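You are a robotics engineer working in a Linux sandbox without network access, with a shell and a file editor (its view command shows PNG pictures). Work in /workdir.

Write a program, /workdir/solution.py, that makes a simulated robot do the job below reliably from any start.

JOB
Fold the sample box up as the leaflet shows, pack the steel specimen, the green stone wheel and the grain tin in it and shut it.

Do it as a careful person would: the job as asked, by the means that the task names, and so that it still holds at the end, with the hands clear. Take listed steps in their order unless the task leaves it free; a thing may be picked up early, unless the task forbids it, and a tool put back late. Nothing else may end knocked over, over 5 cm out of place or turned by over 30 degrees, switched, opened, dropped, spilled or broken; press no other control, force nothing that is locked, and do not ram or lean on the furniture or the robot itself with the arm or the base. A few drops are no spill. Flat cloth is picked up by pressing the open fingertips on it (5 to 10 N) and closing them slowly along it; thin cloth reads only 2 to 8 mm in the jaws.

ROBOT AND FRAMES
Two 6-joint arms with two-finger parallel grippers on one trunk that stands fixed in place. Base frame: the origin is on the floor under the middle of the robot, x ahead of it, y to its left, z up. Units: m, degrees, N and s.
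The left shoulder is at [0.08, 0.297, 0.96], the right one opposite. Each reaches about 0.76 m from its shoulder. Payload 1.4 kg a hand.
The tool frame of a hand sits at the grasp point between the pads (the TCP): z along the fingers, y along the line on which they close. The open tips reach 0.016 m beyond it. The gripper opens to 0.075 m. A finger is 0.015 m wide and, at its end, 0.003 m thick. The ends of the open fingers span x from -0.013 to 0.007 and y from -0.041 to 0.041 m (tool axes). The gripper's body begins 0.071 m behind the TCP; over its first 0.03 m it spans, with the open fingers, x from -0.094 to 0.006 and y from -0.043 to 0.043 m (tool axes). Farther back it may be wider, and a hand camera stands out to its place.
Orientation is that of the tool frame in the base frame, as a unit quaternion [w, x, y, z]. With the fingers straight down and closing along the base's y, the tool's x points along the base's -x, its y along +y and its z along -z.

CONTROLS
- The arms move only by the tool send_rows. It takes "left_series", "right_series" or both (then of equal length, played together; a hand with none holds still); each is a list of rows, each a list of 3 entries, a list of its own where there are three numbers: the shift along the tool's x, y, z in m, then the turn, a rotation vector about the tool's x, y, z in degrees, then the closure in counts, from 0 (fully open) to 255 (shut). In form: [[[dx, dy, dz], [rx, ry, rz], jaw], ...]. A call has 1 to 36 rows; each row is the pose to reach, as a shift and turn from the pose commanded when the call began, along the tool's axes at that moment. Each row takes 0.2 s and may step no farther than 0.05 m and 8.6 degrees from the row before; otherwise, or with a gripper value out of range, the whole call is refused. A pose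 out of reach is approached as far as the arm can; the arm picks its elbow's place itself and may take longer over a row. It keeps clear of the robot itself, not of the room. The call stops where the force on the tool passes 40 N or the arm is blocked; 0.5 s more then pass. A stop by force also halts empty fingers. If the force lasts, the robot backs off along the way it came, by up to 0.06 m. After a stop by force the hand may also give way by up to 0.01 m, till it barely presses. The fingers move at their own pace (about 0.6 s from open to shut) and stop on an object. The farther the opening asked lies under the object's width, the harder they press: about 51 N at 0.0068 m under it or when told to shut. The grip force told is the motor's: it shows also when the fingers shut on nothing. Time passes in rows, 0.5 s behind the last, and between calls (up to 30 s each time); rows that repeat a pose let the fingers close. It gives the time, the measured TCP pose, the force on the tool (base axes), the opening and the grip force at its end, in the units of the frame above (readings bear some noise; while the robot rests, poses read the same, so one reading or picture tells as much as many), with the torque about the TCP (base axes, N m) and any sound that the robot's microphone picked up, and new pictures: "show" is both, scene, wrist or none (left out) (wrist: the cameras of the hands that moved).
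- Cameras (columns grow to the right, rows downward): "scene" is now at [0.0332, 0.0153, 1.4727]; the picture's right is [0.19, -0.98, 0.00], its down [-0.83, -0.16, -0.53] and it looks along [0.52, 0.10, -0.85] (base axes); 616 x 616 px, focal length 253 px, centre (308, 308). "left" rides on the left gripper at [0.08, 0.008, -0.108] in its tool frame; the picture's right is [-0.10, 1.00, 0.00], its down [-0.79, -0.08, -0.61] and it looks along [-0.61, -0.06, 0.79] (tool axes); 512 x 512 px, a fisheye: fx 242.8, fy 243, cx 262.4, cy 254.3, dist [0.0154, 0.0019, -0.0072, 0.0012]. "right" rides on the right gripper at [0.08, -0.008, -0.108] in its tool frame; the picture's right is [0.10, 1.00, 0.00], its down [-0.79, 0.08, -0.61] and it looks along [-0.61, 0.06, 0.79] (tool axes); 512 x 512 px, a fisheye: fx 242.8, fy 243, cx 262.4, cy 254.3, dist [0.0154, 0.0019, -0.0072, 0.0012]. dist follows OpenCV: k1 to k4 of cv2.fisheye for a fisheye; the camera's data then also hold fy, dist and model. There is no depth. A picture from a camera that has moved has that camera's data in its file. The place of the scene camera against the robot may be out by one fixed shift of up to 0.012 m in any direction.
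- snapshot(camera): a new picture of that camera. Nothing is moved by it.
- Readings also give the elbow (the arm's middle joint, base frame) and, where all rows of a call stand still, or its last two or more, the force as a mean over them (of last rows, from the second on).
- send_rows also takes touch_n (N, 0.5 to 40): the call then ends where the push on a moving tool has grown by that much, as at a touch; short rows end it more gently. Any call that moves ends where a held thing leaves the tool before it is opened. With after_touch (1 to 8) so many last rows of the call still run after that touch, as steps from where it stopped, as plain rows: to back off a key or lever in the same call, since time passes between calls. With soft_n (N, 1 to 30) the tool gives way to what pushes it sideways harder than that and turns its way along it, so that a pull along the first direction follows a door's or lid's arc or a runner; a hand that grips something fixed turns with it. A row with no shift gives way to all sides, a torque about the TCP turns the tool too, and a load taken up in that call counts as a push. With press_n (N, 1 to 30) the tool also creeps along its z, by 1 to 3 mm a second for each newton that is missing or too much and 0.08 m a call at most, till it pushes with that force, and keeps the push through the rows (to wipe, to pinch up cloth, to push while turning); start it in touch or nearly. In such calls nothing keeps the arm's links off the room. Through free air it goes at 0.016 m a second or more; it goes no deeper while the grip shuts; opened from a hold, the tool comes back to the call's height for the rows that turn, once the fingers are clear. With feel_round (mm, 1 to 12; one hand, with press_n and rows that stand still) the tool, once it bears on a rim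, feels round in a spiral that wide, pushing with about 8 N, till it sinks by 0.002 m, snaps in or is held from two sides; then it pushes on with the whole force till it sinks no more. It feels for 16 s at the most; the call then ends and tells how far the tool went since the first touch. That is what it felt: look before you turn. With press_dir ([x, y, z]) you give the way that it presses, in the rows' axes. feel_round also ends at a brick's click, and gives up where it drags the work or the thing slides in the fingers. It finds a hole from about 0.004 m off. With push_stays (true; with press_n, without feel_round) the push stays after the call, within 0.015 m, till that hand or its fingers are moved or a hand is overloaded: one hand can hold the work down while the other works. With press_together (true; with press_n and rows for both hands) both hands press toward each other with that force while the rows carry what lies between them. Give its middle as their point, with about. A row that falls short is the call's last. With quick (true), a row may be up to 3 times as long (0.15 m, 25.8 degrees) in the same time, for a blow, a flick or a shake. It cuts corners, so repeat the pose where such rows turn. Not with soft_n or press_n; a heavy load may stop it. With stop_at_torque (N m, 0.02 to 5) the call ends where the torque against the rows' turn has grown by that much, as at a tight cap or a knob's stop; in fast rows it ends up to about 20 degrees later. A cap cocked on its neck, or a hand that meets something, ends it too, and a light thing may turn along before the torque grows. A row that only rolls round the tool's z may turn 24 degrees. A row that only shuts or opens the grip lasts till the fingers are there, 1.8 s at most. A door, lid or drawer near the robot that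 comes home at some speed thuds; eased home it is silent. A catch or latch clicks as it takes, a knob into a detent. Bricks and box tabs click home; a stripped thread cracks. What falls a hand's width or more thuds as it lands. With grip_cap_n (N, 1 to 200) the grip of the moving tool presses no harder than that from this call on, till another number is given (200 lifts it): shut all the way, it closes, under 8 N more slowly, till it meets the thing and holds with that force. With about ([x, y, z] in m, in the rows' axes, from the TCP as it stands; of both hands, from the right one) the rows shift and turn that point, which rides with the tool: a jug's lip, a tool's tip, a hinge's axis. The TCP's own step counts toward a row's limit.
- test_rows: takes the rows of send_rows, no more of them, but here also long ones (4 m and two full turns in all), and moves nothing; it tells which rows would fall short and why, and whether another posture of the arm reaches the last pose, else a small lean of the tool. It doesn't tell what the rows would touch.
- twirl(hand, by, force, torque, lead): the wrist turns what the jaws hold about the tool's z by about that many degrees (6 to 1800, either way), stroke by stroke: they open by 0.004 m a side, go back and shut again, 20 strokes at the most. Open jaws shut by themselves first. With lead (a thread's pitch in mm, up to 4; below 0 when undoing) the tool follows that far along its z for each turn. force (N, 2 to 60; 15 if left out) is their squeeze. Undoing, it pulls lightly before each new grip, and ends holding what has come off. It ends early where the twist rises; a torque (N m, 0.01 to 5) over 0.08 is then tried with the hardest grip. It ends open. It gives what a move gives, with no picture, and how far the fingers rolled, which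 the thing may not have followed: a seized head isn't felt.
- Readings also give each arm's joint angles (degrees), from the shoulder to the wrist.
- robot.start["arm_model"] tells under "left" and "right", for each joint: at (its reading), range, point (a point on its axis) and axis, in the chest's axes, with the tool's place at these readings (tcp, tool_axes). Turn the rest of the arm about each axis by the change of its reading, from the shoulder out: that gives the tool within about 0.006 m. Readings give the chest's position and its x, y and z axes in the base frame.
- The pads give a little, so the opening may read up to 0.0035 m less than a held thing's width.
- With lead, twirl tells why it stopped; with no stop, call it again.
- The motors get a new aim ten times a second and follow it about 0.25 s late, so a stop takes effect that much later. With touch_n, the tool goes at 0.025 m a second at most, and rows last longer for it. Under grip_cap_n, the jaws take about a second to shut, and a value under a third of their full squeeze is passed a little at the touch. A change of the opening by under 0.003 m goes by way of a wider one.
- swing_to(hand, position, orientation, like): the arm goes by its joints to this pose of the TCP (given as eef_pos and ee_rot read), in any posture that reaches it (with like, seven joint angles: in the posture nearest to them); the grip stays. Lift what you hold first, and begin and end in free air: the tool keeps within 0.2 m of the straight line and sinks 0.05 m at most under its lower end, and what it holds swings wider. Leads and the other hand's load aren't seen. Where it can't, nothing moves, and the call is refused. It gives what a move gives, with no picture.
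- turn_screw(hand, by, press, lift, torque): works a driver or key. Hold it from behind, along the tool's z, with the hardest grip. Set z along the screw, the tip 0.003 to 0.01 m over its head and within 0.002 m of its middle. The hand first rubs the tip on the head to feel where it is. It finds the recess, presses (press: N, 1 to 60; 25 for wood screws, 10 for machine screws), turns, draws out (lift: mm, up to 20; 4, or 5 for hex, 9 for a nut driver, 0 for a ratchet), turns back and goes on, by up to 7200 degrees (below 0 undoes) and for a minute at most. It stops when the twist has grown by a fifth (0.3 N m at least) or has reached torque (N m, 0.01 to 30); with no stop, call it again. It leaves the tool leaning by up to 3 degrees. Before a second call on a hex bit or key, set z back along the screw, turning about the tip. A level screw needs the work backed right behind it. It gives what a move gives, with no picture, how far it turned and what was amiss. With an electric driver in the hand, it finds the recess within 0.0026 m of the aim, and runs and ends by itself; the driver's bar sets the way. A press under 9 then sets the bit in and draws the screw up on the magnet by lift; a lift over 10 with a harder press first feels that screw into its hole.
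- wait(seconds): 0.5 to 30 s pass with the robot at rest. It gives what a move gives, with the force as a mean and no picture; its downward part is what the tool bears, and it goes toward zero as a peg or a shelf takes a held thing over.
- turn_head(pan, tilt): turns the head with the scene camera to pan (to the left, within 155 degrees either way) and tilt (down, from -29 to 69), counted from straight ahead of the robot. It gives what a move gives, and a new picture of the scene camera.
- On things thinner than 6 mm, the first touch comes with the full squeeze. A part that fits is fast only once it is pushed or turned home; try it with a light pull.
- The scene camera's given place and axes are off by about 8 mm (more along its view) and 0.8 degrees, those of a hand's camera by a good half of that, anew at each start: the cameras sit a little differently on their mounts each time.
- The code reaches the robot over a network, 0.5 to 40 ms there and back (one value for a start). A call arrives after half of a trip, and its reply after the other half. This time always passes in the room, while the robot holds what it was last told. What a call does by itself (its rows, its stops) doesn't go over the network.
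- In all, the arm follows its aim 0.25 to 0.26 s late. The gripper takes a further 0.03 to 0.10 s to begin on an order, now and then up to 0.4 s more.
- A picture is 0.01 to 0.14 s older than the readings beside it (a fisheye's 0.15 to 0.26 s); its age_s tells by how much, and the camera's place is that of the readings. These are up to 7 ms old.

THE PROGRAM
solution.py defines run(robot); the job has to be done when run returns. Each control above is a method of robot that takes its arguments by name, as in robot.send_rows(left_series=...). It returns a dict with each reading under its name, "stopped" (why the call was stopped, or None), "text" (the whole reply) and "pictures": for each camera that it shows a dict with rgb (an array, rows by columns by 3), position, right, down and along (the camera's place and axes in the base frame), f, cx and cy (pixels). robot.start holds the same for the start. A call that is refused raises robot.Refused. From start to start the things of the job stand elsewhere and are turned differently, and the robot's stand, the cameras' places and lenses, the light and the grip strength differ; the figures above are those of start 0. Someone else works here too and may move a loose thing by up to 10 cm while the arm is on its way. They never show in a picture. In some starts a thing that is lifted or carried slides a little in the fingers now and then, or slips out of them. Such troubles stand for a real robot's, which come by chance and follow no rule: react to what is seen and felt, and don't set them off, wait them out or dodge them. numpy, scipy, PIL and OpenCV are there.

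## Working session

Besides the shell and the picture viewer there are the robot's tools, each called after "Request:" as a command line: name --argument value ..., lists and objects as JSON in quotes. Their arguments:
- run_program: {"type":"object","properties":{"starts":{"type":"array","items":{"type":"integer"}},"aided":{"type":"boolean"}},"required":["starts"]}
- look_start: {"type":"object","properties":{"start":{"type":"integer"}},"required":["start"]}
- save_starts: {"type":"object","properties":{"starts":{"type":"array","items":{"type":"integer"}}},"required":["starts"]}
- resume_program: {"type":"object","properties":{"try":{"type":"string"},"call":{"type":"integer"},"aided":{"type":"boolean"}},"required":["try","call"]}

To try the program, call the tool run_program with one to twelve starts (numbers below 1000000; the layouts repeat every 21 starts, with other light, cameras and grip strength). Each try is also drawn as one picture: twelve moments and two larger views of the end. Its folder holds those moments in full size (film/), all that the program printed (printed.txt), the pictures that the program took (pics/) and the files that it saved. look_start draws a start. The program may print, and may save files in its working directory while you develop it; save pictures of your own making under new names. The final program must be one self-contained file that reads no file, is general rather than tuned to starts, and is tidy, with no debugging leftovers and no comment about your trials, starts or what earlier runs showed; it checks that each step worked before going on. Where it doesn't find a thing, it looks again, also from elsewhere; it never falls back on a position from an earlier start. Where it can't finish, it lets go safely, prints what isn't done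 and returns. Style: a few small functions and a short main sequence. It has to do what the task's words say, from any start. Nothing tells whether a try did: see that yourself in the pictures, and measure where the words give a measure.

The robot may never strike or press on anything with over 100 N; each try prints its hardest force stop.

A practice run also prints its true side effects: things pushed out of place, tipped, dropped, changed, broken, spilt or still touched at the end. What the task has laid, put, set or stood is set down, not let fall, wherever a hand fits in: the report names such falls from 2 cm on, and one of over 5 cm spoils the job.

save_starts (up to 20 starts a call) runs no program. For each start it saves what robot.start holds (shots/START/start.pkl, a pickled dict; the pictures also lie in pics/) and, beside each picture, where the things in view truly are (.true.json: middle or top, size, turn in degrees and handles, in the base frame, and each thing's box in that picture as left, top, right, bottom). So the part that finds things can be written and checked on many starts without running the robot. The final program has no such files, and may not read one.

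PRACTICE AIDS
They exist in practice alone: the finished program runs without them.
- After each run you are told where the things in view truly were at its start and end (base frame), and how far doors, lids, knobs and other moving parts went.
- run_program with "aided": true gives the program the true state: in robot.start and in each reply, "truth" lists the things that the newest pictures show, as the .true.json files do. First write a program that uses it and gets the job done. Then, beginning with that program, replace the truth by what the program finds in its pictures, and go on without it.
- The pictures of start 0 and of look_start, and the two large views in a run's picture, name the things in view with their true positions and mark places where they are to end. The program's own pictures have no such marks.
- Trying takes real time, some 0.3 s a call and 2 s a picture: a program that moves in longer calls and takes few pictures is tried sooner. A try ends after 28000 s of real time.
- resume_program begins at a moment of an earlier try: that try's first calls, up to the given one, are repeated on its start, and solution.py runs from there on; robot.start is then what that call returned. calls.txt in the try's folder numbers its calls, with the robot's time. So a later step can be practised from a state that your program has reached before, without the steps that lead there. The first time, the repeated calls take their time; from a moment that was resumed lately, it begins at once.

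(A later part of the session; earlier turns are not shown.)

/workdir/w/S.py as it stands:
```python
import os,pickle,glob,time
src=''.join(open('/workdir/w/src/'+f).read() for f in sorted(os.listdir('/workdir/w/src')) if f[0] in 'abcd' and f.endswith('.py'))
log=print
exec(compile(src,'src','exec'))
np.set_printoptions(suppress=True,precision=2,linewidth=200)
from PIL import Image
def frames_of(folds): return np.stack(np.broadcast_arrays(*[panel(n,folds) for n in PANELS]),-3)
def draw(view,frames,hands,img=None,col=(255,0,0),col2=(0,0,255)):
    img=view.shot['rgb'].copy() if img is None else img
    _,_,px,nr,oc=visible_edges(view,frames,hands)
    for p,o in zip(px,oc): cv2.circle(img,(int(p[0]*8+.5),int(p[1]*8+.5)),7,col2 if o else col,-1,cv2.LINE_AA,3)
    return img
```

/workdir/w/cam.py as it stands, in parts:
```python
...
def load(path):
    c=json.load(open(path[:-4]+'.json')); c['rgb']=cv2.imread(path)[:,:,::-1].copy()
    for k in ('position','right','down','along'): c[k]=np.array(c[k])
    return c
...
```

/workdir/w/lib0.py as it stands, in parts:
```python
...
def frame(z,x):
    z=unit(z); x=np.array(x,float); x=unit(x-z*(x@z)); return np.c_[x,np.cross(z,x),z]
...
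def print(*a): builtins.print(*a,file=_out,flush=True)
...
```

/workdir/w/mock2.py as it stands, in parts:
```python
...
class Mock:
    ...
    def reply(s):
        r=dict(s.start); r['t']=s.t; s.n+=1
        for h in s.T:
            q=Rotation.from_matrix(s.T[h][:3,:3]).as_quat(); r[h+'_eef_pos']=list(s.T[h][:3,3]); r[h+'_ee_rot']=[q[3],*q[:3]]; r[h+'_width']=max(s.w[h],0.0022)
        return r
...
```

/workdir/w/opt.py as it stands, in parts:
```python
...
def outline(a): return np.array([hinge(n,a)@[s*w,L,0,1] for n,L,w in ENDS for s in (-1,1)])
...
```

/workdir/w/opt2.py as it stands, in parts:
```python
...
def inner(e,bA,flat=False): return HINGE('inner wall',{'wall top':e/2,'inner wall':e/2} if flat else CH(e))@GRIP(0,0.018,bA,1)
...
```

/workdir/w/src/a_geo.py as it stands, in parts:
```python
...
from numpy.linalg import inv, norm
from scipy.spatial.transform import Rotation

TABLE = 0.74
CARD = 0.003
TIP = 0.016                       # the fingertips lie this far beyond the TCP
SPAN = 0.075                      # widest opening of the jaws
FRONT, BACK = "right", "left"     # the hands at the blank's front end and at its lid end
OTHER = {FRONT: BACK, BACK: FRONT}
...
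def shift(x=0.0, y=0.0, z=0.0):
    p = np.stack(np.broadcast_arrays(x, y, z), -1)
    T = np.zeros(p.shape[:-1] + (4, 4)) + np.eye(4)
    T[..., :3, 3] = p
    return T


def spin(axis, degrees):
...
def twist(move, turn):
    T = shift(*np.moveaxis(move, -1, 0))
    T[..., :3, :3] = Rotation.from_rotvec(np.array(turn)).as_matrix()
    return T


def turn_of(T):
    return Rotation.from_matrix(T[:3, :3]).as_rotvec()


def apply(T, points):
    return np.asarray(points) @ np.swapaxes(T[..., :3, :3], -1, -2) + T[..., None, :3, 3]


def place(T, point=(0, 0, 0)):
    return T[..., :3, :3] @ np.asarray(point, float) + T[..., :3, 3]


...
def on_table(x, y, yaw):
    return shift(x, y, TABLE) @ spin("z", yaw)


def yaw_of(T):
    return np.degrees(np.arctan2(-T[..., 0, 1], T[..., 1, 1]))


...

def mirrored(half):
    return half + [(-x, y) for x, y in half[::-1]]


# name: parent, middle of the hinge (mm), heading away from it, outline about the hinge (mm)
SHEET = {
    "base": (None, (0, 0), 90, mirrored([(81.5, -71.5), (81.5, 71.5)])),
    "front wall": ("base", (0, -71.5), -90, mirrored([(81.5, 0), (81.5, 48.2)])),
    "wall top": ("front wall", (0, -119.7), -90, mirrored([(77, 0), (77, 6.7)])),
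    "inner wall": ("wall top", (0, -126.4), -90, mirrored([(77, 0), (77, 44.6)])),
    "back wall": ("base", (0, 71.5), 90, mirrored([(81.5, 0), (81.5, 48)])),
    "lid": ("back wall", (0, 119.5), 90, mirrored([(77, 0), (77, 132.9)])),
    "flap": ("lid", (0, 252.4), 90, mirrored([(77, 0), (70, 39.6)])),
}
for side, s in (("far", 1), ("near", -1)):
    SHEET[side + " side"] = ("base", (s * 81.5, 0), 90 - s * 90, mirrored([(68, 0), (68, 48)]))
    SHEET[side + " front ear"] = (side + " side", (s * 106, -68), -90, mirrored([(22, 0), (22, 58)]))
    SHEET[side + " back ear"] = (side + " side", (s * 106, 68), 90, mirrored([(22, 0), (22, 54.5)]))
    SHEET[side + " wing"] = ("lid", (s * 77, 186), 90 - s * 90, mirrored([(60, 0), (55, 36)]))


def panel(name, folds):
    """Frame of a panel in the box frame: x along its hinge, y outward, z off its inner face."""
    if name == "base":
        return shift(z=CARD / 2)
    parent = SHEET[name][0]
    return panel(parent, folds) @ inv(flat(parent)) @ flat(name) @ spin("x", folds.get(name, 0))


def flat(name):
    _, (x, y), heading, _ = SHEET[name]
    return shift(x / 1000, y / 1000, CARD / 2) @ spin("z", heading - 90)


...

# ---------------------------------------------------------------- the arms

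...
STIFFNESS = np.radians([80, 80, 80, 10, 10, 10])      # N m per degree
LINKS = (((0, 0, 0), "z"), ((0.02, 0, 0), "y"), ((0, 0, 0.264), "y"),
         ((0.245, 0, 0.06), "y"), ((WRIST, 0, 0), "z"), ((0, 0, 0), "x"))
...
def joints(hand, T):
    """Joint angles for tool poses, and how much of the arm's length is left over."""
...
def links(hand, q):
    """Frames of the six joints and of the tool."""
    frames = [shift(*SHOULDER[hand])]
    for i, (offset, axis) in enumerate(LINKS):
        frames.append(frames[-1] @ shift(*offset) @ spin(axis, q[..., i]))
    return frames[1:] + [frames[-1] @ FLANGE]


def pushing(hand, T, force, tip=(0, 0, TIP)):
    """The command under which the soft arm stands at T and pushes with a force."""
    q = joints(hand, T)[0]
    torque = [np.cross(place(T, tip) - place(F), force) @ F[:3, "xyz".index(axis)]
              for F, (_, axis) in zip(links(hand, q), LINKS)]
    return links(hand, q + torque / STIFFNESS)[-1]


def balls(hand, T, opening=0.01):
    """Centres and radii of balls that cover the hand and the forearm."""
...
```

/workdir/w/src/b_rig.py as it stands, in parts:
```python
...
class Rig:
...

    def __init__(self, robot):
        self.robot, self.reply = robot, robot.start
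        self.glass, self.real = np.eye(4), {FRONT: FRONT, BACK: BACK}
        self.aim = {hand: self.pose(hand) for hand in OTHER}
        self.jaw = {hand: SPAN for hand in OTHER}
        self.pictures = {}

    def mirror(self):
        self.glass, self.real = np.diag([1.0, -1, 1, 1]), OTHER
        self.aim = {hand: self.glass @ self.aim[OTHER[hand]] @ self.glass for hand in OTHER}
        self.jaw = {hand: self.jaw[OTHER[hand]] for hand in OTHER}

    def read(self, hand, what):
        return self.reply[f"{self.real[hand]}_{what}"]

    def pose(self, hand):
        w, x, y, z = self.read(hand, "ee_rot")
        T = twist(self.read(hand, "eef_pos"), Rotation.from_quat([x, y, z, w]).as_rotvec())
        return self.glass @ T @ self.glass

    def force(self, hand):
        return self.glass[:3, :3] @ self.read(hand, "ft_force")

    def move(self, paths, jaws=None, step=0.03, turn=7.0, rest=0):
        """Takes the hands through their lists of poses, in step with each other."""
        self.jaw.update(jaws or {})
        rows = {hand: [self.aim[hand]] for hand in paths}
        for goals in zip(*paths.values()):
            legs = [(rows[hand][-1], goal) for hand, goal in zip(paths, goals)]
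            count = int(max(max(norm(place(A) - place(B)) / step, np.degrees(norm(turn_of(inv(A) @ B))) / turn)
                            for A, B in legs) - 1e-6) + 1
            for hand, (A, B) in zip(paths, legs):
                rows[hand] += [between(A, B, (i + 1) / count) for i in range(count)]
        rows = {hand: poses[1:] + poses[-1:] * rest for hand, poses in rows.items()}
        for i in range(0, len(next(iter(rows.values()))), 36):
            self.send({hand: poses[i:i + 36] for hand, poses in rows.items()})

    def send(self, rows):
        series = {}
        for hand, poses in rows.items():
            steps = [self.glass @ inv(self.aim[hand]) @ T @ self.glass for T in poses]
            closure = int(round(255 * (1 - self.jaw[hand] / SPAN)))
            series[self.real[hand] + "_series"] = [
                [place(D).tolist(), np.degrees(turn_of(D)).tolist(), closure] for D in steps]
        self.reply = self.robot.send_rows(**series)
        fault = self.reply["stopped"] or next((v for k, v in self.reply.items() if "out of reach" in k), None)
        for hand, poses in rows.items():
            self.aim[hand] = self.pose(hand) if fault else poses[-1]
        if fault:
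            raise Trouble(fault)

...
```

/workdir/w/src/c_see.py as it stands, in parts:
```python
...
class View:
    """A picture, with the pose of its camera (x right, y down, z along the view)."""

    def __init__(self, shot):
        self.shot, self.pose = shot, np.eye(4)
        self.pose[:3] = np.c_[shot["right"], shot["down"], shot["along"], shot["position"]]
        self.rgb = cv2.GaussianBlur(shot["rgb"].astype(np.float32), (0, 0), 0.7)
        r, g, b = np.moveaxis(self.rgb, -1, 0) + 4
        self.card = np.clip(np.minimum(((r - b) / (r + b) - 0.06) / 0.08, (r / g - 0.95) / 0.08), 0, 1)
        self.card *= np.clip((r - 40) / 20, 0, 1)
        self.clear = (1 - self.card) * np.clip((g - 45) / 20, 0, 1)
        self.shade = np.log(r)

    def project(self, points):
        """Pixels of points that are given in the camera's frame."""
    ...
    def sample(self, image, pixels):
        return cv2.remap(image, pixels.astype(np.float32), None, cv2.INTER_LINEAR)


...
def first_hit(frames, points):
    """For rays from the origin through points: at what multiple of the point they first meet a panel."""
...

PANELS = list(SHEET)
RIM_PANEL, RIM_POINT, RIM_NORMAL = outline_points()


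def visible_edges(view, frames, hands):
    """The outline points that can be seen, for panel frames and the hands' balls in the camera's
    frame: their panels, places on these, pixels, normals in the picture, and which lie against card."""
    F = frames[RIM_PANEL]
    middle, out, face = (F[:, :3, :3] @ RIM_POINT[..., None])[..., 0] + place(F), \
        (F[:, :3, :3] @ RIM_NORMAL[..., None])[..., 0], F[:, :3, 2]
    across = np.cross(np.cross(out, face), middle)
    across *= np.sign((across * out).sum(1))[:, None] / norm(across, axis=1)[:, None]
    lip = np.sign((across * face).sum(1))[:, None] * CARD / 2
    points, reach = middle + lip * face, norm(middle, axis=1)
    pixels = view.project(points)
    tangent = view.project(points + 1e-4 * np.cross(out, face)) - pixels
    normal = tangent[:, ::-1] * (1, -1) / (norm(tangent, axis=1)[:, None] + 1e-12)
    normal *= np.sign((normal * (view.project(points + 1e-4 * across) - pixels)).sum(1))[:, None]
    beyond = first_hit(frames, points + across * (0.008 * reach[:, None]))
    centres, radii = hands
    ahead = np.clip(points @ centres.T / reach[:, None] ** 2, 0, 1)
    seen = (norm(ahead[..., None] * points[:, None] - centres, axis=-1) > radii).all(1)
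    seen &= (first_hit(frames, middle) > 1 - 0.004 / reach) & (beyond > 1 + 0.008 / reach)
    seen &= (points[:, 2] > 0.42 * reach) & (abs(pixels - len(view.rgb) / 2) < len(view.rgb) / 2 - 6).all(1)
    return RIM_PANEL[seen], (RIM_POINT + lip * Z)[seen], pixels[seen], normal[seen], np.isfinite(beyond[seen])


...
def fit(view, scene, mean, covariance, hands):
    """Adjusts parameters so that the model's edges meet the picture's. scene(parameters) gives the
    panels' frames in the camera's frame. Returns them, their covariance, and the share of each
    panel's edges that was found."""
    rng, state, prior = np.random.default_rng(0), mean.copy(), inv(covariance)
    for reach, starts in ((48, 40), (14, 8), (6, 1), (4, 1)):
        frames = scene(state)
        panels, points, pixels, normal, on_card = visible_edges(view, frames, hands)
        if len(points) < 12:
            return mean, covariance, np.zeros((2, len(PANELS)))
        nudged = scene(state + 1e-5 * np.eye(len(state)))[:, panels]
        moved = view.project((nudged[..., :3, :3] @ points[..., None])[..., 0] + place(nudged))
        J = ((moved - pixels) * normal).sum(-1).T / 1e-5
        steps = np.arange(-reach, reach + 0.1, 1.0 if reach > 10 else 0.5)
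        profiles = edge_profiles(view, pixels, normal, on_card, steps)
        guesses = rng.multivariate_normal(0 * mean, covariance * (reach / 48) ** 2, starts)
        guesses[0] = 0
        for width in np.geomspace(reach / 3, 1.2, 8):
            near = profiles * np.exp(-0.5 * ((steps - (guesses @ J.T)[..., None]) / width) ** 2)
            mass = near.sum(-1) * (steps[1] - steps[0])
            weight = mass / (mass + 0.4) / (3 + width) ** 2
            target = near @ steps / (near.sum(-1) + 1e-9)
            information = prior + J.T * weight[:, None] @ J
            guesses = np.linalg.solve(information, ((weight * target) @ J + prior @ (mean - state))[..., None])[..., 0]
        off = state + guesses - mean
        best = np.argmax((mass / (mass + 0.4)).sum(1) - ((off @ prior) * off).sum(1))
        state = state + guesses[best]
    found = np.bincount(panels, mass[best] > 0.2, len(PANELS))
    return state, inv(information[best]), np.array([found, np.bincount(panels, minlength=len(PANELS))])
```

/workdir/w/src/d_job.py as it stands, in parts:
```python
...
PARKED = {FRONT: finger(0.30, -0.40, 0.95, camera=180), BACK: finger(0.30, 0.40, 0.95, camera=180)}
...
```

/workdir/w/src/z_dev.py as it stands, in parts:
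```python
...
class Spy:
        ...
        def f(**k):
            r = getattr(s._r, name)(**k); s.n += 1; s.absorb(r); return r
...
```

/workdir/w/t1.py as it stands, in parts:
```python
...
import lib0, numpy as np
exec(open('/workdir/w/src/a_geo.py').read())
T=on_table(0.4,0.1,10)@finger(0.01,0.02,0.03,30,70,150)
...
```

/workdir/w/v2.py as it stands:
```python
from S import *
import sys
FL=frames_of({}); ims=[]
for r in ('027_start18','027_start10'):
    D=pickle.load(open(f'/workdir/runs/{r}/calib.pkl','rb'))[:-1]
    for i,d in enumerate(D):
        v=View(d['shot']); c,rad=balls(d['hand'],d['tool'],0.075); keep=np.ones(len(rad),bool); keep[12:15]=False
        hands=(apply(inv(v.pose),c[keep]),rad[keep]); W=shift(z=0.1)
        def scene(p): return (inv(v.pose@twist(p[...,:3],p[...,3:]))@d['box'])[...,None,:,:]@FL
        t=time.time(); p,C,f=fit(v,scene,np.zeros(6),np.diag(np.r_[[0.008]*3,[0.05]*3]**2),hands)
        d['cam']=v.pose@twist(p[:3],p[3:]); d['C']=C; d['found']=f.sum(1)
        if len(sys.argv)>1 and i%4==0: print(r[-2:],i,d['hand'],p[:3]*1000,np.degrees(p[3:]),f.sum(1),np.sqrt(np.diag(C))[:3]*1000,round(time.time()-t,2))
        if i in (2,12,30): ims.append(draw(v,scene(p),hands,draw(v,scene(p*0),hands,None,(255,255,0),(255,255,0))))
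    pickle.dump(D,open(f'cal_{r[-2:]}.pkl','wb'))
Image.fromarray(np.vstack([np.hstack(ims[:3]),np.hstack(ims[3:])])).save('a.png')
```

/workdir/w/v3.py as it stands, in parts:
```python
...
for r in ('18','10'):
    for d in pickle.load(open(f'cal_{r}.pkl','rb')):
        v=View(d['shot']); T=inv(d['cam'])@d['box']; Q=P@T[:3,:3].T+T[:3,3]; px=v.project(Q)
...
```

View /workdir/w/a.png

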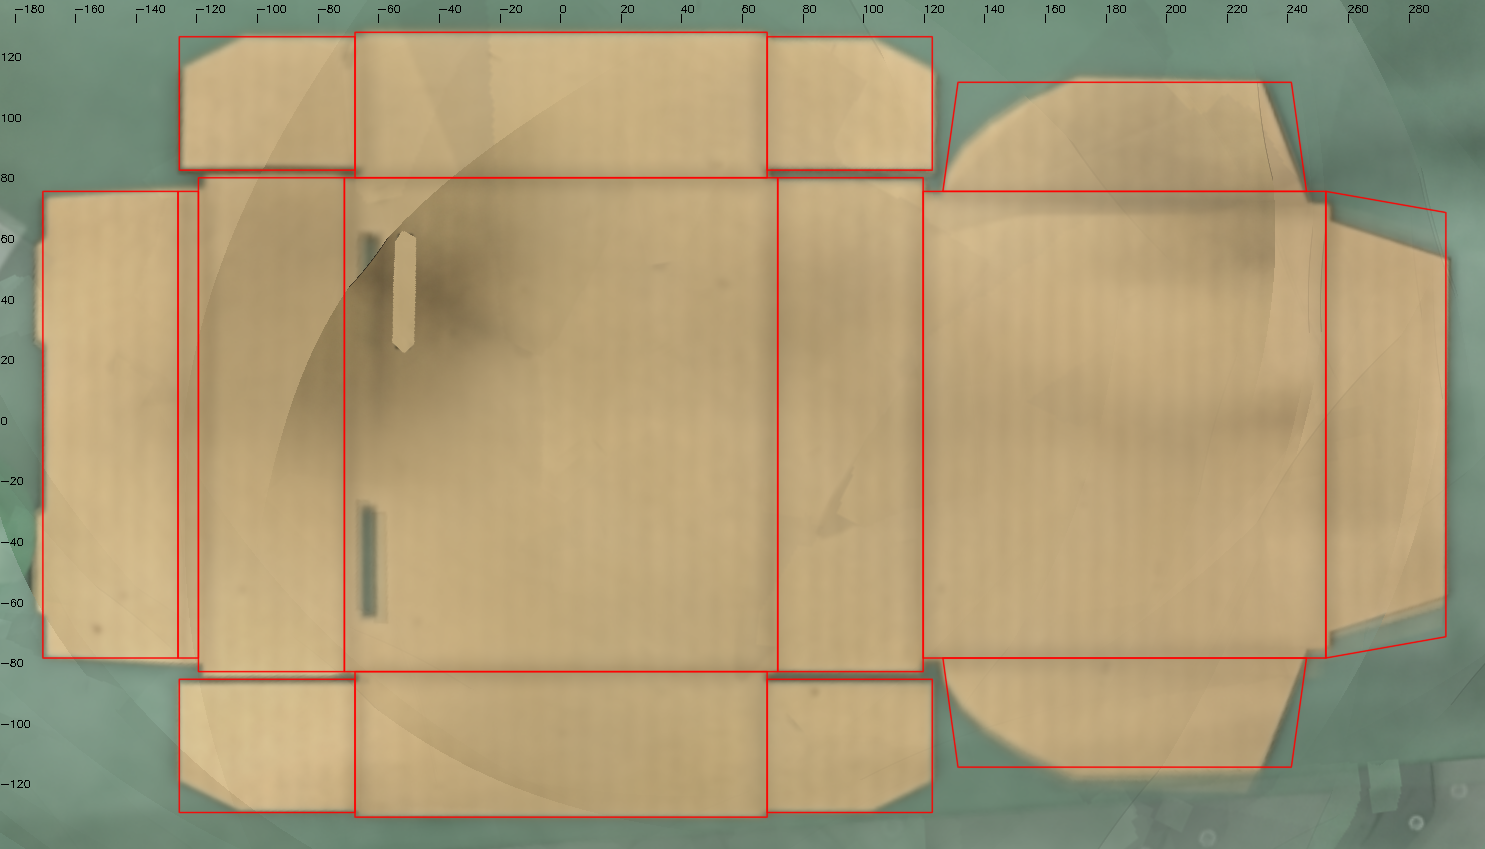

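```bash
cd /workdir/w; python3 - <<'E'
s=open('src/a_geo.py').read()
a=s.index('def mirrored'); b=s.index('def panel(')
s=s[:a]+'''def mirrored(half):
    return half + [(-u, v) for u, v in half[::-1]]


def handed(outline, sign):
    return [(sign * u, v) for u, v in outline[::sign]]


def ear(length):
    return [(22, 0), (22, length - 21), (12, length), (-22, length), (-22, 0)]


WING = [(60, 0), (55, 10), (45, 20.5), (33, 29), (17, 37), (-45, 37), (-60, 0)]

# name: parent, middle of the hinge (mm), heading away from it, outline about the hinge (mm)
SHEET = {
    "base": (None, (0, 0), 90, mirrored([(81.5, -71.5), (81.5, 71.5)])),
    "front wall": ("base", (0, -71.5), -90, mirrored([(82, 0), (82, 48.2)])),
    "wall top": ("front wall", (0, -119.7), -90, mirrored([(78.5, 0), (78, 6.7)])),
    "inner wall": ("wall top", (0, -126.4), -90, mirrored([(78, 0), (75.5, 44.6)])),
    "back wall": ("base", (0, 71.5), 90, mirrored([(82, 0), (82, 48)])),
    "lid": ("back wall", (0, 119.5), 90, mirrored([(77, 0), (77, 132.9)])),
    "flap": ("lid", (0, 252.4), 90, mirrored([(69, 0), (56, 40)])),
}
for side, s in (("far", 1), ("near", -1)):
    SHEET[side + " side"] = ("base", (s * 81.5, 0), 90 - s * 90, mirrored([(68, 0), (68, 48)]))
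    SHEET[side + " front ear"] = (side + " side", (s * 106, -68), -90, handed(ear(57.3), -s))
    SHEET[side + " back ear"] = (side + " side", (s * 106, 68), 90, handed(ear(55.3), s))
    SHEET[side + " wing"] = ("lid", (s * 77, 186), 90 - s * 90, handed(WING, s))
    SHEET[side + " tab"] = ("inner wall", (s * 45, -171), -90, mirrored([(17.5, 0), (16, 2.7)]))


'''+s[b:]
open('src/a_geo.py','w').write(s)
E
python3 v2.py; python3 v3.py; cat > v4.py <<'E'
from S import *
from scipy.optimize import least_squares
def rv(T): return np.r_[place(T),turn_of(T)]
for r in ('18','10'):
  D0=pickle.load(open(f'cal_{r}.pkl','rb'))
  for hand in ('right','left'):
    D=[d for d in D0 if d['hand']==hand and d['found'][0]>0.6*d['found'][1]]
    Q=np.array([joints(hand,d['tool'])[0] for d in D]); QA=np.array([joints(hand,d['aim'])[0] for d in D])
    M=inv(D[0]['tool'])@View(D[0]['shot']).pose
    Lw=[np.linalg.cholesky(inv(d['C'])).T for d in D]
    F=links(hand,Q); G=np.zeros_like(Q)
    for j,(ms,pt,k) in enumerate([(1.3,(0,0,0.132),1),(1.0,(0.12,0,0.05),2),(0.45,(0.07,0,0),3),(0.4,(0,0,0),4),(0.7,(0.07,0,-0.01),5)]):
        for i in range(k+1): G[:,i]+=(np.cross(place(F[k],pt)-place(F[i]),[0,0,-9.81*ms])*F[i][:,:3,'xyz'.index(LINKS[i][1])]).sum(-1)
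    def model(p,kind):
        dq=p[:6]+0*Q
        if 'g' in kind: dq=dq+p[12:18]*G*np.array([1,.2,.2,1,1,1])
        if 's' in kind: dq=dq+p[18:24]*np.sign(QA-Q)
        if 'b' in kind: dq=dq+p[18:24]*np.tanh(G/0.1)
        if 'k' in kind: dq=dq+p[24:30]*(Q-Q.mean(0))/60
        return links(hand,Q+dq)[-1]@M@twist(p[6:9]/1000,np.radians(p[9:12]))
    for kind in ('','g','s','b','k','gk'):
        def res(p): return np.r_[np.concatenate([L@rv(inv(d['cam'])@T) for L,d,T in zip(Lw,D,model(p,kind))]),p/np.r_[[3]*6,[5]*3,[.5]*3,[2]*18]*0.3]
        s=least_squares(res,np.zeros(30),loss='soft_l1'); p=s.x
        tip=place(inv(M),(0,0,TIP)); E=np.array([place(T,tip)-place(d['cam'],tip) for d,T in zip(D,model(p,kind))])*1000
        A=np.array([np.degrees(turn_of(inv(d['cam'])@T)) for d,T in zip(D,model(p,kind))])
        print(r,hand[0],len(D),f'{kind:2s} cost {s.cost:5.0f} tip',E.std(0).round(1),'rot',A.std(0).round(1),'dq',p[:6].round(1),'m',p[6:12].round(1),*[p[a:a+6].round(1) for a in (12,18,24) if abs(p[a:a+6]).max()>0.01])
E
python3 v4.py
```

```text
18 r 18    cost   148 tip [1.8 2.5 1.8] rot [0.7 0.7 0.4] dq [-1.9  1.9 -2.4  4.1  1.3  0. ] m [-3.6  1.9 -3.  -0.4  0.3  0.4]
18 r 18 g  cost   109 tip [1.4 2.2 2.1] rot [0.6 0.7 0.4] dq [-1.9  2.  -4.2  4.8  1.2  0.1] m [-3.  -0.1 -1.9 -0.8  0.3  0.3] [ 0.   0.1  1.1  1.1 -1.5  4.3]
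18 r 18 s  cost   130 tip [1.8 2.1 2.2] rot [0.6 0.7 0.4] dq [-1.5  2.1 -2.3  3.6  0.8  0.4] m [-4.3  2.4 -4.9 -0.5  0.5  0.5] [-0.2 -0.1  0.1  0.1  0.2 -0.2]
18 r 18 b  cost   118 tip [1.6 2.3 2.1] rot [0.6 0.8 0.4] dq [-1.9  1.9 -2.3  4.8  1.   0.2] m [-2.8  1.6 -4.4 -0.9  0.3  0.3] [-0.   0.8 -1.   0.3 -0.5  0.3]
18 r 18 k  cost    99 tip [1.5 1.6 2.2] rot [0.6 0.7 0.5] dq [-1.8  3.3 -3.3  4.2  1.1  0.3] m [-3.   3.2 -7.9 -0.9  0.4  0.4] [-1.8 -1.  -0.6 -0.6  0.7 -0.1]
18 r 18 gk cost    88 tip [1.3 1.7 1.7] rot [0.6 0.6 0.4] dq [-1.9  5.8 -4.2  3.5  1.1  0.1] m [-1.9  3.4 -5.8 -1.   0.3  0.3] [ 0.  -1.8  1.7  1.9 -4.4 -6.6] [-2.   2.2 -0.3  1.6 -1.8 -0.2]
18 l 22    cost   173 tip [2.  2.2 1.8] rot [0.6 0.4 0.3] dq [ 2.3  0.4 -0.3  1.7 -3.5  3.2] m [ 1.6  1.1  7.   0.4 -0.1 -0. ]
18 l 22 g  cost   129 tip [1.4 1.7 1.7] rot [0.4 0.4 0.3] dq [ 1.9 -0.4 -0.9  1.7 -3.   2.9] m [ 2.8 -0.5  7.1  0.1 -0.1 -0.1] [ 0.   0.3  0.9  0.8 -2.1 -0.5]
18 l 22 s  cost   161 tip [2.  2.  1.7] rot [0.6 0.4 0.3] dq [ 2.3  0.3 -0.2  1.7 -3.5  3.2] m [ 2.   0.4  7.3  0.4 -0.2 -0.1] [-0.2 -0.  -0.1  0.  -0.  -0.2]
18 l 22 b  cost   144 tip [1.6 1.7 1.6] rot [0.4 0.4 0.3] dq [ 2.1  0.3 -0.2  1.8 -3.1  3. ] m [ 1.7 -0.4  6.6  0.2 -0.1 -0. ] [-0.   0.1 -0.1  0.3 -0.5 -0.1]
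18 l 22 k  cost   115 tip [1.7 1.4 1.3] rot [0.4 0.4 0.4] dq [ 1.9  0.8 -0.1  1.2 -3.3  3. ] m [ 2.3  1.   4.6 -0.  -0.2 -0.1] [-1.  -2.  -1.8 -1.5  0.8 -0.1]
18 l 22 gk cost   102 tip [1.5 1.3 1.5] rot [0.4 0.5 0.4] dq [ 1.9 -0.   1.5  0.8 -3.   3. ] m [ 2.7  1.3  4.5 -0.1 -0.2 -0.1] [ 0.   0.4 -1.4  2.1 -2.5 -6.3] [-1.  -2.1 -1.4  1.  -0.1 -0.1]
10 r 20    cost   182 tip [2.2 2.4 2.1] rot [0.6 0.4 0.3] dq [-1.4  2.4 -2.1  3.4  0.3  3.5] m [ 5.8 -3.1  4.7  0.2 -0.1 -0.1]
10 r 20 g  cost   156 tip [1.7 2.4 2.2] rot [0.6 0.4 0.5] dq [-1.5  3.3 -4.   3.7  0.3  3.6] m [ 5.6 -4.4  4.9 -0.1  0.1  0. ] [ 0.  -0.3  1.3  0.7 -0.7 11. ]
10 r 20 s  cost   160 tip [2.1 2.3 2. ] rot [0.6 0.3 0.3] dq [-1.6  2.5 -1.9  3.2  0.3  3.5] m [ 5.8 -3.   4.2  0.2 -0.1 -0.1] [-0.1 -0.2 -0.2 -0.1 -0.1 -0.3]
10 r 20 b  cost   142 tip [1.7 2.4 2.5] rot [0.6 0.4 0.5] dq [-1.5  1.9 -1.7  3.3  0.3  3.5] m [ 6.3 -3.5  4.7 -0.1  0.1  0. ] [ 0.   0.8 -0.8  0.7 -0.3  1.6]
10 r 20 k  cost   137 tip [1.8 1.6 2.2] rot [0.6 0.4 0.6] dq [-1.4  3.7 -3.3  3.9  0.4  3.6] m [ 4.9 -3.7  1.  -0.4  0.2  0.1] [-2.  -1.2 -0.3 -0.3 -0.  -0.2]
10 r 20 gk cost   131 tip [1.4 1.4 2.2] rot [0.6 0.4 0.6] dq [-1.4 -0.6 -2.4  4.   0.2  3.6] m [ 4.9 -5.3  4.1 -0.3  0.3  0.2] [ 0.   2.  -1.1  1.8 -0.3  1.9] [-1.7 -2.6  0.8  1.6 -0.5 -0.2]
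10 l 24    cost    77 tip [1.1 1.7 1. ] rot [0.3 0.3 0.3] dq [ 0.4 -0.   0.7 -1.2 -1.5  2.1] m [ 0.7  3.2 -1.4 -0.5  0.3  0.3]
10 l 24 g  cost    60 tip [1.1 1.5 0.8] rot [0.3 0.4 0.2] dq [ 0.5 -1.7  1.  -1.2 -1.6  2.2] m [ 0.8  2.1  1.6 -0.3  0.3  0.3] [-0.   0.5  0.3  0.4  1.   1. ]
10 l 24 s  cost    61 tip [1.1 1.2 1. ] rot [0.3 0.3 0.2] dq [ 0.4 -0.   0.6 -1.1 -1.5  2.1] m [ 0.8  3.6 -1.3 -0.4  0.3  0.2] [-0.1 -0.   0.   0.1 -0.1 -0. ]
10 l 24 b  cost    74 tip [1.1 1.6 1.1] rot [0.3 0.3 0.2] dq [ 0.4 -0.2  0.5 -1.2 -1.5  2.1] m [ 0.7  2.5 -0.6 -0.4  0.3  0.3] [ 0.  -0.1  0.2  0.1  0.1  0.3]
10 l 24 k  cost    58 tip [1.1 1.6 0.8] rot [0.3 0.3 0.2] dq [ 0.5 -0.7  1.4 -1.6 -1.6  2.2] m [ 0.7  3.4  0.4 -0.4  0.3  0.3] [-0.3 -0.5 -0.9 -0.7 -0.3  0. ]
10 l 24 gk cost    56 tip [1.  1.5 0.8] rot [0.3 0.4 0.2] dq [ 0.5 -0.6  1.5 -1.7 -1.7  2.2] m [ 0.7  3.2  0.3 -0.2  0.3  0.3] [-0.  -0.1 -0.1  0.4  2.3  1.3] [-0.3 -0.1 -0.6 -0.1  0.8  0. ]
```

View /workdir/w/a.png

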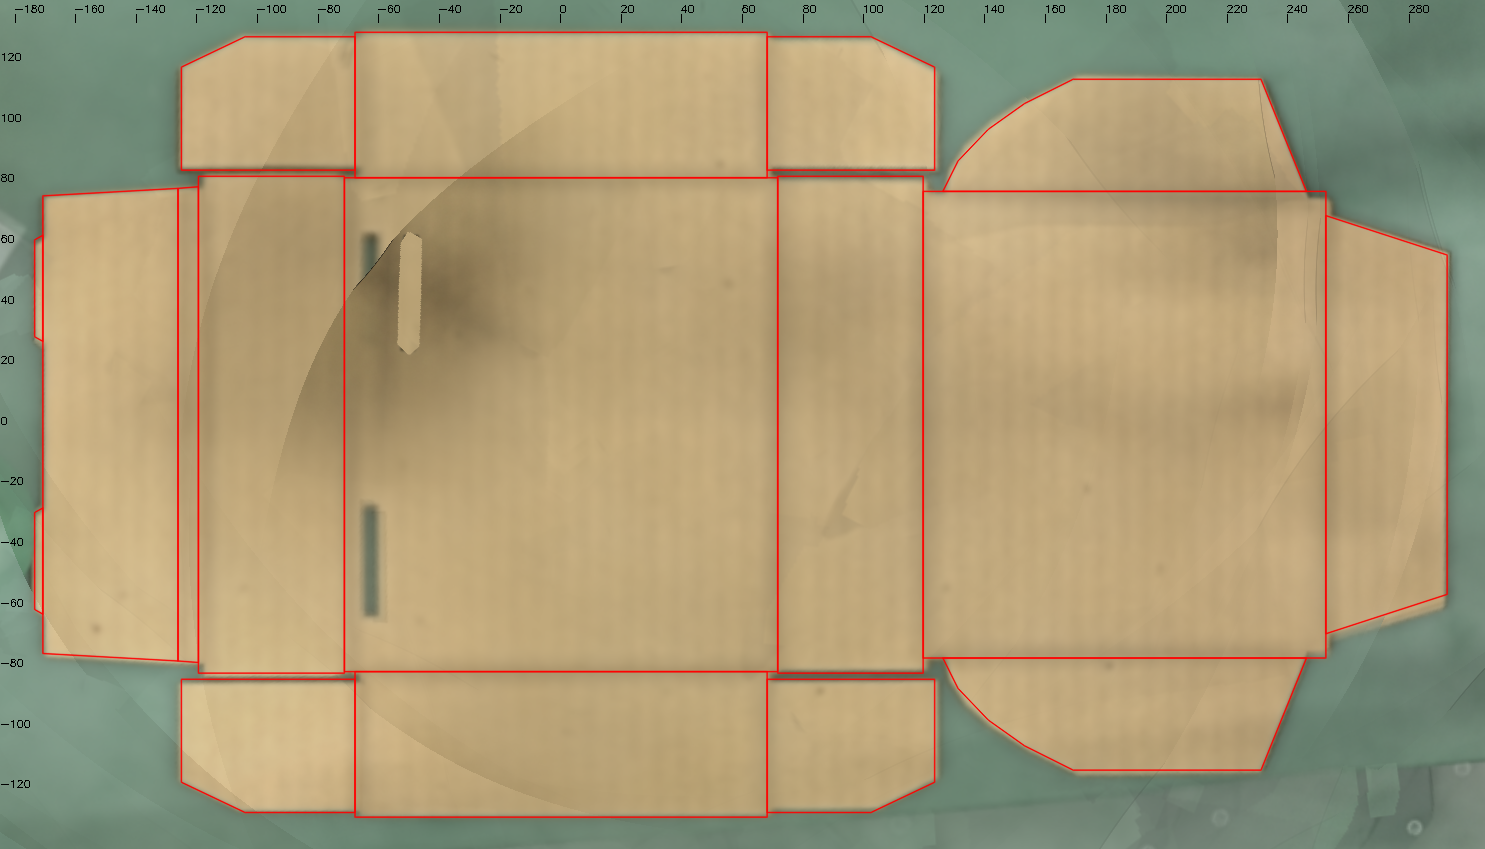

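```bash
cd /workdir/w; cat > v5.py <<'E'
from S import *
rows=[]
for n in (0,3,7,12,15):
    s=pickle.load(open(f'/workdir/shots/{n}/start.pkl','rb')); row=[]
    for h in ('left','right'):
        v=View(s['pictures'][h]); w,x,y,z=s[h+'_ee_rot']; T=twist(s[h+'_eef_pos'],Rotation.from_quat([x,y,z,w]).as_rotvec())
        for sg in (-1,1):
            p=v.project(place(inv(v.pose)@T,(0,sg*0.0385,TIP))); a=cv2.getRectSubPix(v.shot['rgb'],(64,64),(float(p[0]),float(p[1]+10)))
            a=cv2.resize(a,None,fx=3,fy=3,interpolation=cv2.INTER_CUBIC); cv2.circle(a,(95,65),2,(255,0,0),-1); row.append(a)
    rows.append(np.vstack(row))
Image.fromarray(np.hstack(rows)).save('a.png')
E
python3 v5.py
```

```text
(no output)
```

View /workdir/w/a.png

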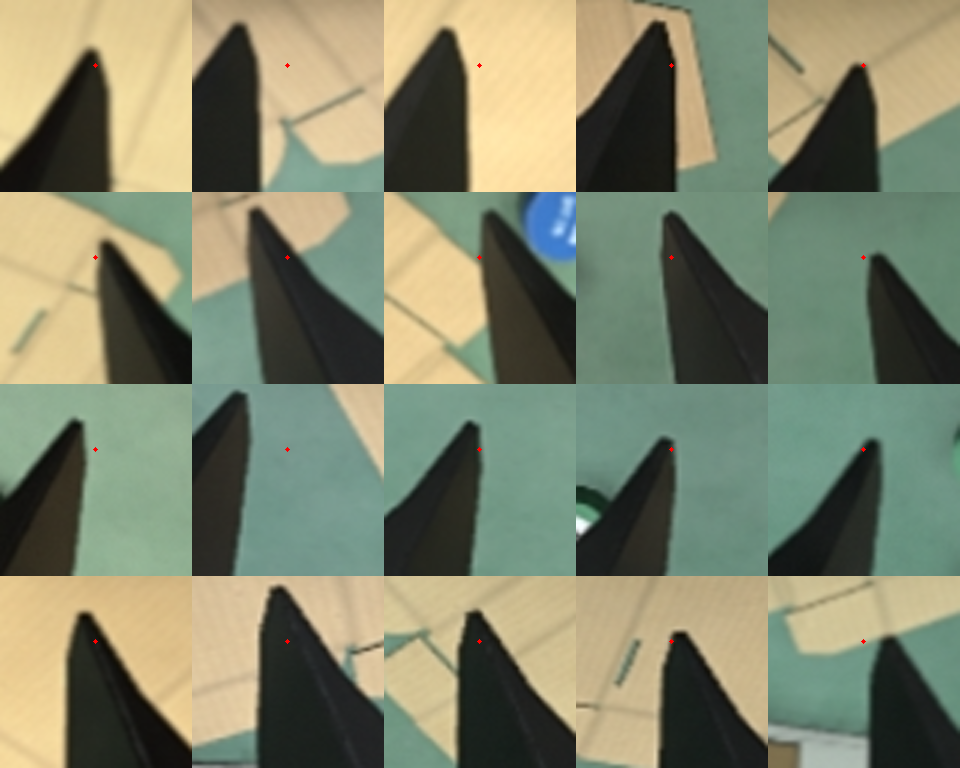

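```bash
cd /workdir/w; cat > v6.py <<'E'
from S import *
from scipy.optimize import least_squares
def apex(view,guess):
    patch=cv2.getRectSubPix(view.rgb.max(-1),(61,61),(float(guess[0]),float(guess[1])))
    patch=cv2.resize(patch,None,fx=4,fy=4)
    dark=patch<(np.percentile(patch,3)+np.percentile(patch,55))/2
    _,labels,stats,_=cv2.connectedComponentsWithStats(cv2.morphologyEx(dark.astype(np.uint8),cv2.MORPH_OPEN,np.ones((7,7))))
    if len(stats)<2: return guess+99
    rows,cols=np.nonzero(labels==1+np.argmax(stats[1:,4]))
    return guess+(np.array([cols[rows<rows[0]+8].mean(),rows[0]])-121.5)/4
def tips(v,T,P=(0.004,0.0395,TIP)):
    pts=apply(inv(v.pose)@T,[(P[0],-P[1],P[2]),P]); return pts,np.array([apex(v,g) for g in v.project(pts)])
O=[]
for n in range(20):
    s=pickle.load(open(f'/workdir/shots/{n}/start.pkl','rb'))
    for h in ('left','right'):
        v=View(s['pictures'][h]); w,x,y,z=s[h+'_ee_rot']; T=twist(s[h+'_eef_pos'],Rotation.from_quat([x,y,z,w]).as_rotvec())
        pts,px=tips(v,T); m=least_squares(lambda m:(v.project(pts-m/1000)-px).ravel(),np.zeros(3))
        O.append(np.r_[(inv(T)@v.pose)[:3,:3]@m.x,m.x,np.abs(m.fun).max()])
O=np.array(O); g=O[:,6]<1.5; print(g.sum(),O[g].mean(0),O[g].std(0),norm(O[g,:3],axis=1).round(1), O[:,6].round(1))
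for r in ('18','10'):
  D0=pickle.load(open(f'cal_{r}.pkl','rb'))
  for hand in ('right','left'):
    R=[]
    for d in D0:
        if d['hand']!=hand: continue
        v=View(d['shot']); pts,px=tips(v,d['tool']); m=least_squares(lambda m:(v.project(pts-m/1000)-px).ravel(),np.zeros(3)); R.append(np.r_[m.x,np.abs(m.fun).max()])
    R=np.array(R); g=R[:,3]<1.5; print(r,hand,g.sum(),np.median(R[g],0),R[g].std(0))
E
python3 v6.py
```

```text
38 [-2.78  0.62  1.46  0.72  1.29  2.84  0.3 ] [4.43 2.72 4.43 2.76 3.3  5.3  0.23] [ 1.4  5.   6.2  3.9  2.7  1.9 10.1 14.   4.5  7.6  4.   4.5  3.7 12.8  5.5  4.4 12.4  9.4  4.3 11.  12.7  6.8  5.7  1.3  8.   3.9 12.5  9.2  4.   4.2  7.2  4.4 12.7  8.4  6.4  5.9  6.3  5.8] [ 0.5  0.1  0.1  0.6  0.3  0.3  0.3  0.1  0.   5.7  0.2  0.4  0.2  0.6  0.6  0.7  0.3 14.2  0.3  0.3  0.1  0.4  0.2  0.9  0.2  0.   0.4  0.3  0.3  0.2  0.3  0.4  0.5  0.   0.1  0.1  0.1  0.2  0.9
  0.1]
18 right 23 [-2.7   4.57 -2.71  0.17] [0.39 0.23 0.41 0.1 ]
18 left 23 [ 1.76 -0.11  5.29  0.13] [0.52 0.63 1.04 0.22]
10 right 14 [ 5.86 -6.38  6.24  0.15] [1.27 0.41 3.12 0.23]
10 left 24 [2.34 4.09 1.52 0.11] [0.98 0.97 3.29 0.13]
```

```bash
cd /workdir/w; python3 - <<'E'
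s=open('src/a_geo.py').read()
a=s.index('def panel('); b=s.index('# ---------------------------------------------------------------- the arms')
s=s[:a]+'''PANELS = list(SHEET)
FLAT = {name: shift(x / 1000, y / 1000, CARD / 2) @ spin("z", heading - 90)
        for name, (_, (x, y), heading, _) in SHEET.items()}
HINGE = {name: inv(FLAT[parent]) @ FLAT[name] for name, (parent, *_) in SHEET.items() if parent}
CREASES = [name for name in HINGE if "tab" not in name]


def panel(name, folds):
    """Frame of a panel in the box frame: x along its hinge, y outward, z off its inner face."""
    if name == "base":
        return FLAT[name]
    return panel(SHEET[name][0], folds) @ HINGE[name] @ spin("x", folds.get(name, 0))


def all_panels(folds):
    return np.stack(np.broadcast_arrays(*(panel(name, folds) for name in PANELS)), -3)


def corners(folds):
    return np.vstack([apply(panel(name, folds), [(u / 1000, v / 1000, 0) for u, v in SHEET[name][3]])
                      for name in SHEET])


'''+s[b:]
s=s.replace('''def pushing(''','''def bent(hand, T, errors):
    """Where a tool pose gets to when the joints are off by some degrees."""
    return links(hand, joints(hand, T)[0] + errors)[-1]


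def pushing(''')
s=s.replace('''    q = joints(hand, T)[0]
    torque = [np.cross(place(T, tip) - place(F), force) @ F[:3, "xyz".index(axis)]
              for F, (_, axis) in zip(links(hand, q), LINKS)]
    return links(hand, q + torque / STIFFNESS)[-1]''','''    torque = [np.cross(place(T, tip) - place(F), force) @ F[:3, "xyz".index(axis)]
              for F, (_, axis) in zip(links(hand, joints(hand, T)[0]), LINKS)]
    return bent(hand, T, torque / STIFFNESS)''')
open('src/a_geo.py','w').write(s)

s=open('src/b_rig.py').read()
a=s.index('    def __init__'); b=s.index('    def force')
s=s[:a]+'''    def __init__(self, robot):
        self.robot, self.reply = robot, robot.start
        self.glass, self.real = np.eye(4), {FRONT: FRONT, BACK: BACK}
        self.errors = {hand: np.zeros(6) for hand in OTHER}     # true joint angles less their readings
        self.sent = {hand: self.reading(hand) for hand in OTHER}
        self.jaw = {hand: SPAN for hand in OTHER}

    def mirror(self):
        self.glass, self.real = np.diag([1.0, -1, 1, 1]), OTHER
        self.sent = {hand: self.glass @ self.sent[OTHER[hand]] @ self.glass for hand in OTHER}
        self.jaw = {hand: self.jaw[OTHER[hand]] for hand in OTHER}

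    def read(self, hand, what):
        return self.reply[f"{self.real[hand]}_{what}"]

    def reading(self, hand):
        w, x, y, z = self.read(hand, "ee_rot")
        T = twist(self.read(hand, "eef_pos"), Rotation.from_quat([x, y, z, w]).as_rotvec())
        return self.glass @ T @ self.glass

    def pose(self, hand):
        return bent(hand, self.reading(hand), self.errors[hand])

    def aim(self, hand):
        return bent(hand, self.sent[hand], self.errors[hand])

'''+s[b:]
s=s.replace("rows = {hand: [self.aim[hand]] for hand in paths}","paths = {hand: bent(hand, np.array(poses), -self.errors[hand]) for hand, poses in paths.items()}\n        rows = {hand: [self.sent[hand]] for hand in paths}")
s=s.replace("inv(self.aim[hand]) @ T","inv(self.sent[hand]) @ T").replace("self.aim[hand] = self.pose(hand) if fault","self.sent[hand] = self.reading(hand) if fault")
s=s.replace("self.aim[hand]","self.aim(hand)")
open('src/b_rig.py','w').write(s)

s=open('src/c_see.py').read()
s=s.replace("PANELS = list(SHEET)\n","")
s+='''

def apex(view, guess):
    """Pixel of the dark fingertip near a guess."""
    patch = cv2.resize(cv2.getRectSubPix(view.rgb.max(-1), (61, 61), tuple(map(float, guess))), None, fx=4, fy=4)
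    dark = (patch <= np.percentile(patch, (3, 55)).mean()).astype(np.uint8)
    _, labels, stats, _ = cv2.connectedComponentsWithStats(cv2.morphologyEx(dark, cv2.MORPH_OPEN, np.ones((7, 7))))
    rows, columns = np.nonzero(labels == 1 + np.argmax(np.r_[stats[1:, 4], 0]))
    return guess + (np.array([columns[rows < rows[0] + 8].mean(), rows[0]]) - 121.5) / 4 if len(rows) else guess + 99


def mount_error(view, tool):
    """How far a hand camera sits off its given place, told by the open fingertips; None if unclear."""
    tips = apply(inv(view.pose) @ tool, [(0.005, -0.04, TIP), (0.005, 0.04, TIP)])
    seen = np.array([apex(view, guess) for guess in view.project(tips)])
    found = least_squares(lambda error: (view.project(tips - error / 1000) - seen).ravel(), np.zeros(3))
    return found.x / 1000 if abs(found.fun).max() < 1.2 and norm(found.x) < 20 else None


class Tracker:
    """Keeps the box's pose and folds, and the errors of the arms, up to date from the hand cameras."""

    def __init__(self, rig, box):
        self.rig, self.box, self.folds = rig, box, dict.fromkeys(CREASES, 0.0)
        self.errors = np.zeros((2, 6))
        self.mounts = {hand: [] for hand in OTHER}
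        self.doubt = np.diag(np.r_[[2.5] * 12, 0.012, 0.012, 1e-4, 1e-3, 1e-3, 0.04] ** 2)

    def loosen(self, slide, yaw, lift=0.0, tilt=0.0):
        """Allows for the box having moved by about so much."""
        spread = np.r_[slide, slide, lift, np.radians([tilt, tilt, yaw])]
        self.doubt[12:, 12:] += np.diag(spread ** 2)

    def camera(self, hand, view):
        """Pose of a hand's camera in its tool frame."""
        error = np.median(self.mounts[hand], 0) if self.mounts[hand] else np.zeros(3)
        return inv(self.rig.reading(hand)) @ view.pose @ shift(*error)

    def look(self, hand, loose=None):
        """Takes a picture with a hand and fits the model to it; loose tells by about how many degrees
        creases may be off. Returns the share of each panel's edges found, or None if the fit fails."""
        rig, view, arm = self.rig, View(self.rig.picture(hand)), list(OTHER).index(hand)
        error = mount_error(view, rig.reading(hand)) if rig.read(hand, "width") > SPAN - 0.001 else None
        if error is not None:
            self.mounts[hand].append(error)
        mount, q = self.camera(hand, view), joints(hand, rig.reading(hand))[0]
        folds = np.array([self.folds[name] for name in CREASES])

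        def camera(p):
            return links(hand, q + p[..., 6 * arm:6 * arm + 6] + p[..., 18:24])[-1] @ mount

        def scene(p):
            box = self.box @ twist(p[..., 12:15], p[..., 15:18])
            return (inv(camera(p)) @ box)[..., None, :, :] @ all_panels(dict(zip(CREASES, p[..., 24:].T)))

        mean = np.r_[self.errors.ravel(), np.zeros(12), folds]
        spread = [0.3] * 6 + [(loose or {}).get(name, 2.0 if self.folds[name] else 0.2) for name in CREASES]
        own, other = (balls(h, rig.pose(h), rig.read(h, "width")) for h in (hand, OTHER[hand]))
        hands = (apply(inv(rig.pose(hand) @ mount), np.r_[own[0][:12], own[0][15:21], other[0]]),
                 np.r_[own[1][:12], own[1][15:21], other[1]])
        p, covariance, (found, missed) = fit(view, scene, mean, block_diag(self.doubt, np.diag(spread) ** 2), hands)
        self.debug(hand, view, scene, mean, p, hands, found, missed)
        if found.sum() < 25 or found.sum() < 2.5 * missed.sum():
            return None
        self.errors, self.doubt = p[:12].reshape(2, 6), covariance[:18, :18]
        rig.errors = dict(zip(OTHER, self.errors))
        rig.errors[hand] = rig.errors[hand] + p[18:24]
        self.box = self.box @ twist(p[12:15], p[15:18])
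        self.folds = {name: angle if self.folds[name] or name in (loose or {}) else 0.0
                      for name, angle in zip(CREASES, p[24:])}
        return dict(zip(PANELS, found / (found + missed + 2)))
'''
s=s.replace('''    found = np.bincount(panels, mass[best] > 0.2, len(PANELS))
    return state, inv(information[best]), np.array([found, np.bincount(panels, minlength=len(PANELS))])''','''    inner, outer = (pixels + (J @ guesses[best] + offset)[:, None] * normal for offset in (-3, 3))
    found = mass[best] > 0.2
    missed = (view.sample(view.clear, inner[None])[0] > 0.5) | (~on_card & (view.sample(view.card, outer[None])[0] > 0.5))
    return state, inv(information[best]), [np.bincount(panels, which, len(PANELS)) for which in (found, missed & ~found)]''')
s=s.replace("beyond = first_hit(frames, points + across * (0.008 * reach[:, None]))","beyond = np.minimum(*(first_hit(frames, points + across * (k * reach[:, None])) for k in (0.006, 0.02)))")
open('src/c_see.py','w').write(s)
s=open('src/a_geo.py').read()
s=s.replace("from scipy.spatial","from scipy.linalg import block_diag\nfrom scipy.optimize import least_squares\nfrom scipy.spatial")
open('src/a_geo.py','w').write(s)
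E
cat > v7.py <<'E'
from S import *
import sys
class FR(Rig):
    def __init__(s): s.errors={h:np.zeros(6) for h in OTHER}
    def reading(s,h): return s.d['tool'] if h==s.d['hand'] else PARKED[h]
    def read(s,h,w): return 0.075
    def picture(s,h): return s.d['shot']
L=[]
Tracker.debug=lambda s,h,v,sc,m,p,hands,f,mi:L.append(f'{f.sum():.0f}/{mi.sum():.0f}')
rng=np.random.default_rng(1); n=int(sys.argv[1])
for r in ('18','10'):
    D=pickle.load(open(f'cal_{r}.pkl','rb'))
    for k in range(6):
        rig=FR(); tr=Tracker(rig,D[0]['box']@on_table(*rng.normal(0,[0.01,0.01,2]))@shift(z=-TABLE)); L.clear()
        for a,b in zip(rng.permutation(25)[:n],25+rng.permutation(25)[:n]):
            for i in (a,b): rig.d=D[i]; tr.look(D[i]['hand'])
        E={h:[] for h in OTHER}
        for d in D:
            if d['found'][0]<0.6*d['found'][1]: continue
            rig.d=d; h=d['hand']; v=View(d['shot']); M=tr.camera(h,v); T=bent(h,d['tool'],tr.errors[list(OTHER).index(h)])
            E[h].append(place(inv(tr.box)@T,(0,0,TIP))-place(inv(d['box'])@d['cam']@inv(M),(0,0,TIP)))
        B=inv(D[0]['box'])@tr.box
        print(r,'box',(place(B)[:2]*1000).round(1),yaw_of(B).round(1),'rms',*[np.sqrt((np.array(E[h])**2).mean(0)*1e6).round(1) for h in OTHER],' '.join(L))
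E
time python3 v7.py 4
```

```text
18 box [-13.8  -0.7] 0.0 rms [1.7 1.4 1.5] [4.  1.7 2. ] 192/10 137/21 195/2 227/2 229/11 194/4 245/4 219/15
18 box [-11.7   0.4] -0.5 rms [1.9 1.5 2. ] [3.2 1.6 1.8] 169/2 261/13 128/12 253/32 193/4 217/17 202/10 149/25
18 box [-11.7  -2.8] -0.7 rms [2.5 1.2 1.6] [3.3 1.6 1.7] 194/3 200/6 229/11 254/4 188/4 270/15 268/19 194/3
18 box [-12.9  -4.7] -1.0 rms [4.4 1.8 2.4] [2.9 2.  2. ] 170/1 227/2 266/7 271/16 80/38 168/11 205/7 258/12
18 box [-10.8  -1. ] -0.2 rms [1.3 1.2 2.1] [2.8 1.5 1.7] 130/21 258/11 183/26 209/7 158/28 254/16 229/11 273/5
18 box [-14.8   2. ] -0.1 rms [2.7 1.4 1.5] [3.3 1.2 1.8] 169/1 229/17 190/9 214/20 158/27 273/12 357/1 207/9
10 box [-10.5 -12.4] -2.4 rms [2.2 2.3 2.4] [2.6 1.6 1.3] 218/7 233/7 252/5 140/3 143/16 192/4 248/5 230/0
10 box [ -5.  -11.9] -1.4 rms [1.5 1.9 2.6] [2.  2.1 1.9] 177/5 178/1 260/26 180/8 223/7 191/4 214/6 199/5
10 box [ -4.1 -11.9] -1.6 rms [2.1 2.3 2.2] [1.4 1.8 1.2] 231/1 178/0 255/3 233/7 233/2 222/1 151/4 232/7
10 box [-6.4 -4.1] -0.3 rms [1.9 2.5 5.2] [2.6 2.1 1.6] 214/2 189/11 181/6 190/7 125/26 196/1 192/2 233/7
10 box [ -4.4 -10.4] -1.3 rms [1.6 2.5 2. ] [1.4 1.9 0.9] 230/6 233/0 206/4 176/3 219/10 235/7 238/3 199/5
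10 box [ -4.2 -17.7] -2.4 rms [2.1 4.  6. ] [1.3 2.3 2.4] 279/8 178/1 173/6 175/33 256/21 233/0 183/18 222/3
real	0m12.120s
user	0m14.785s
sys	0m0.354s
```

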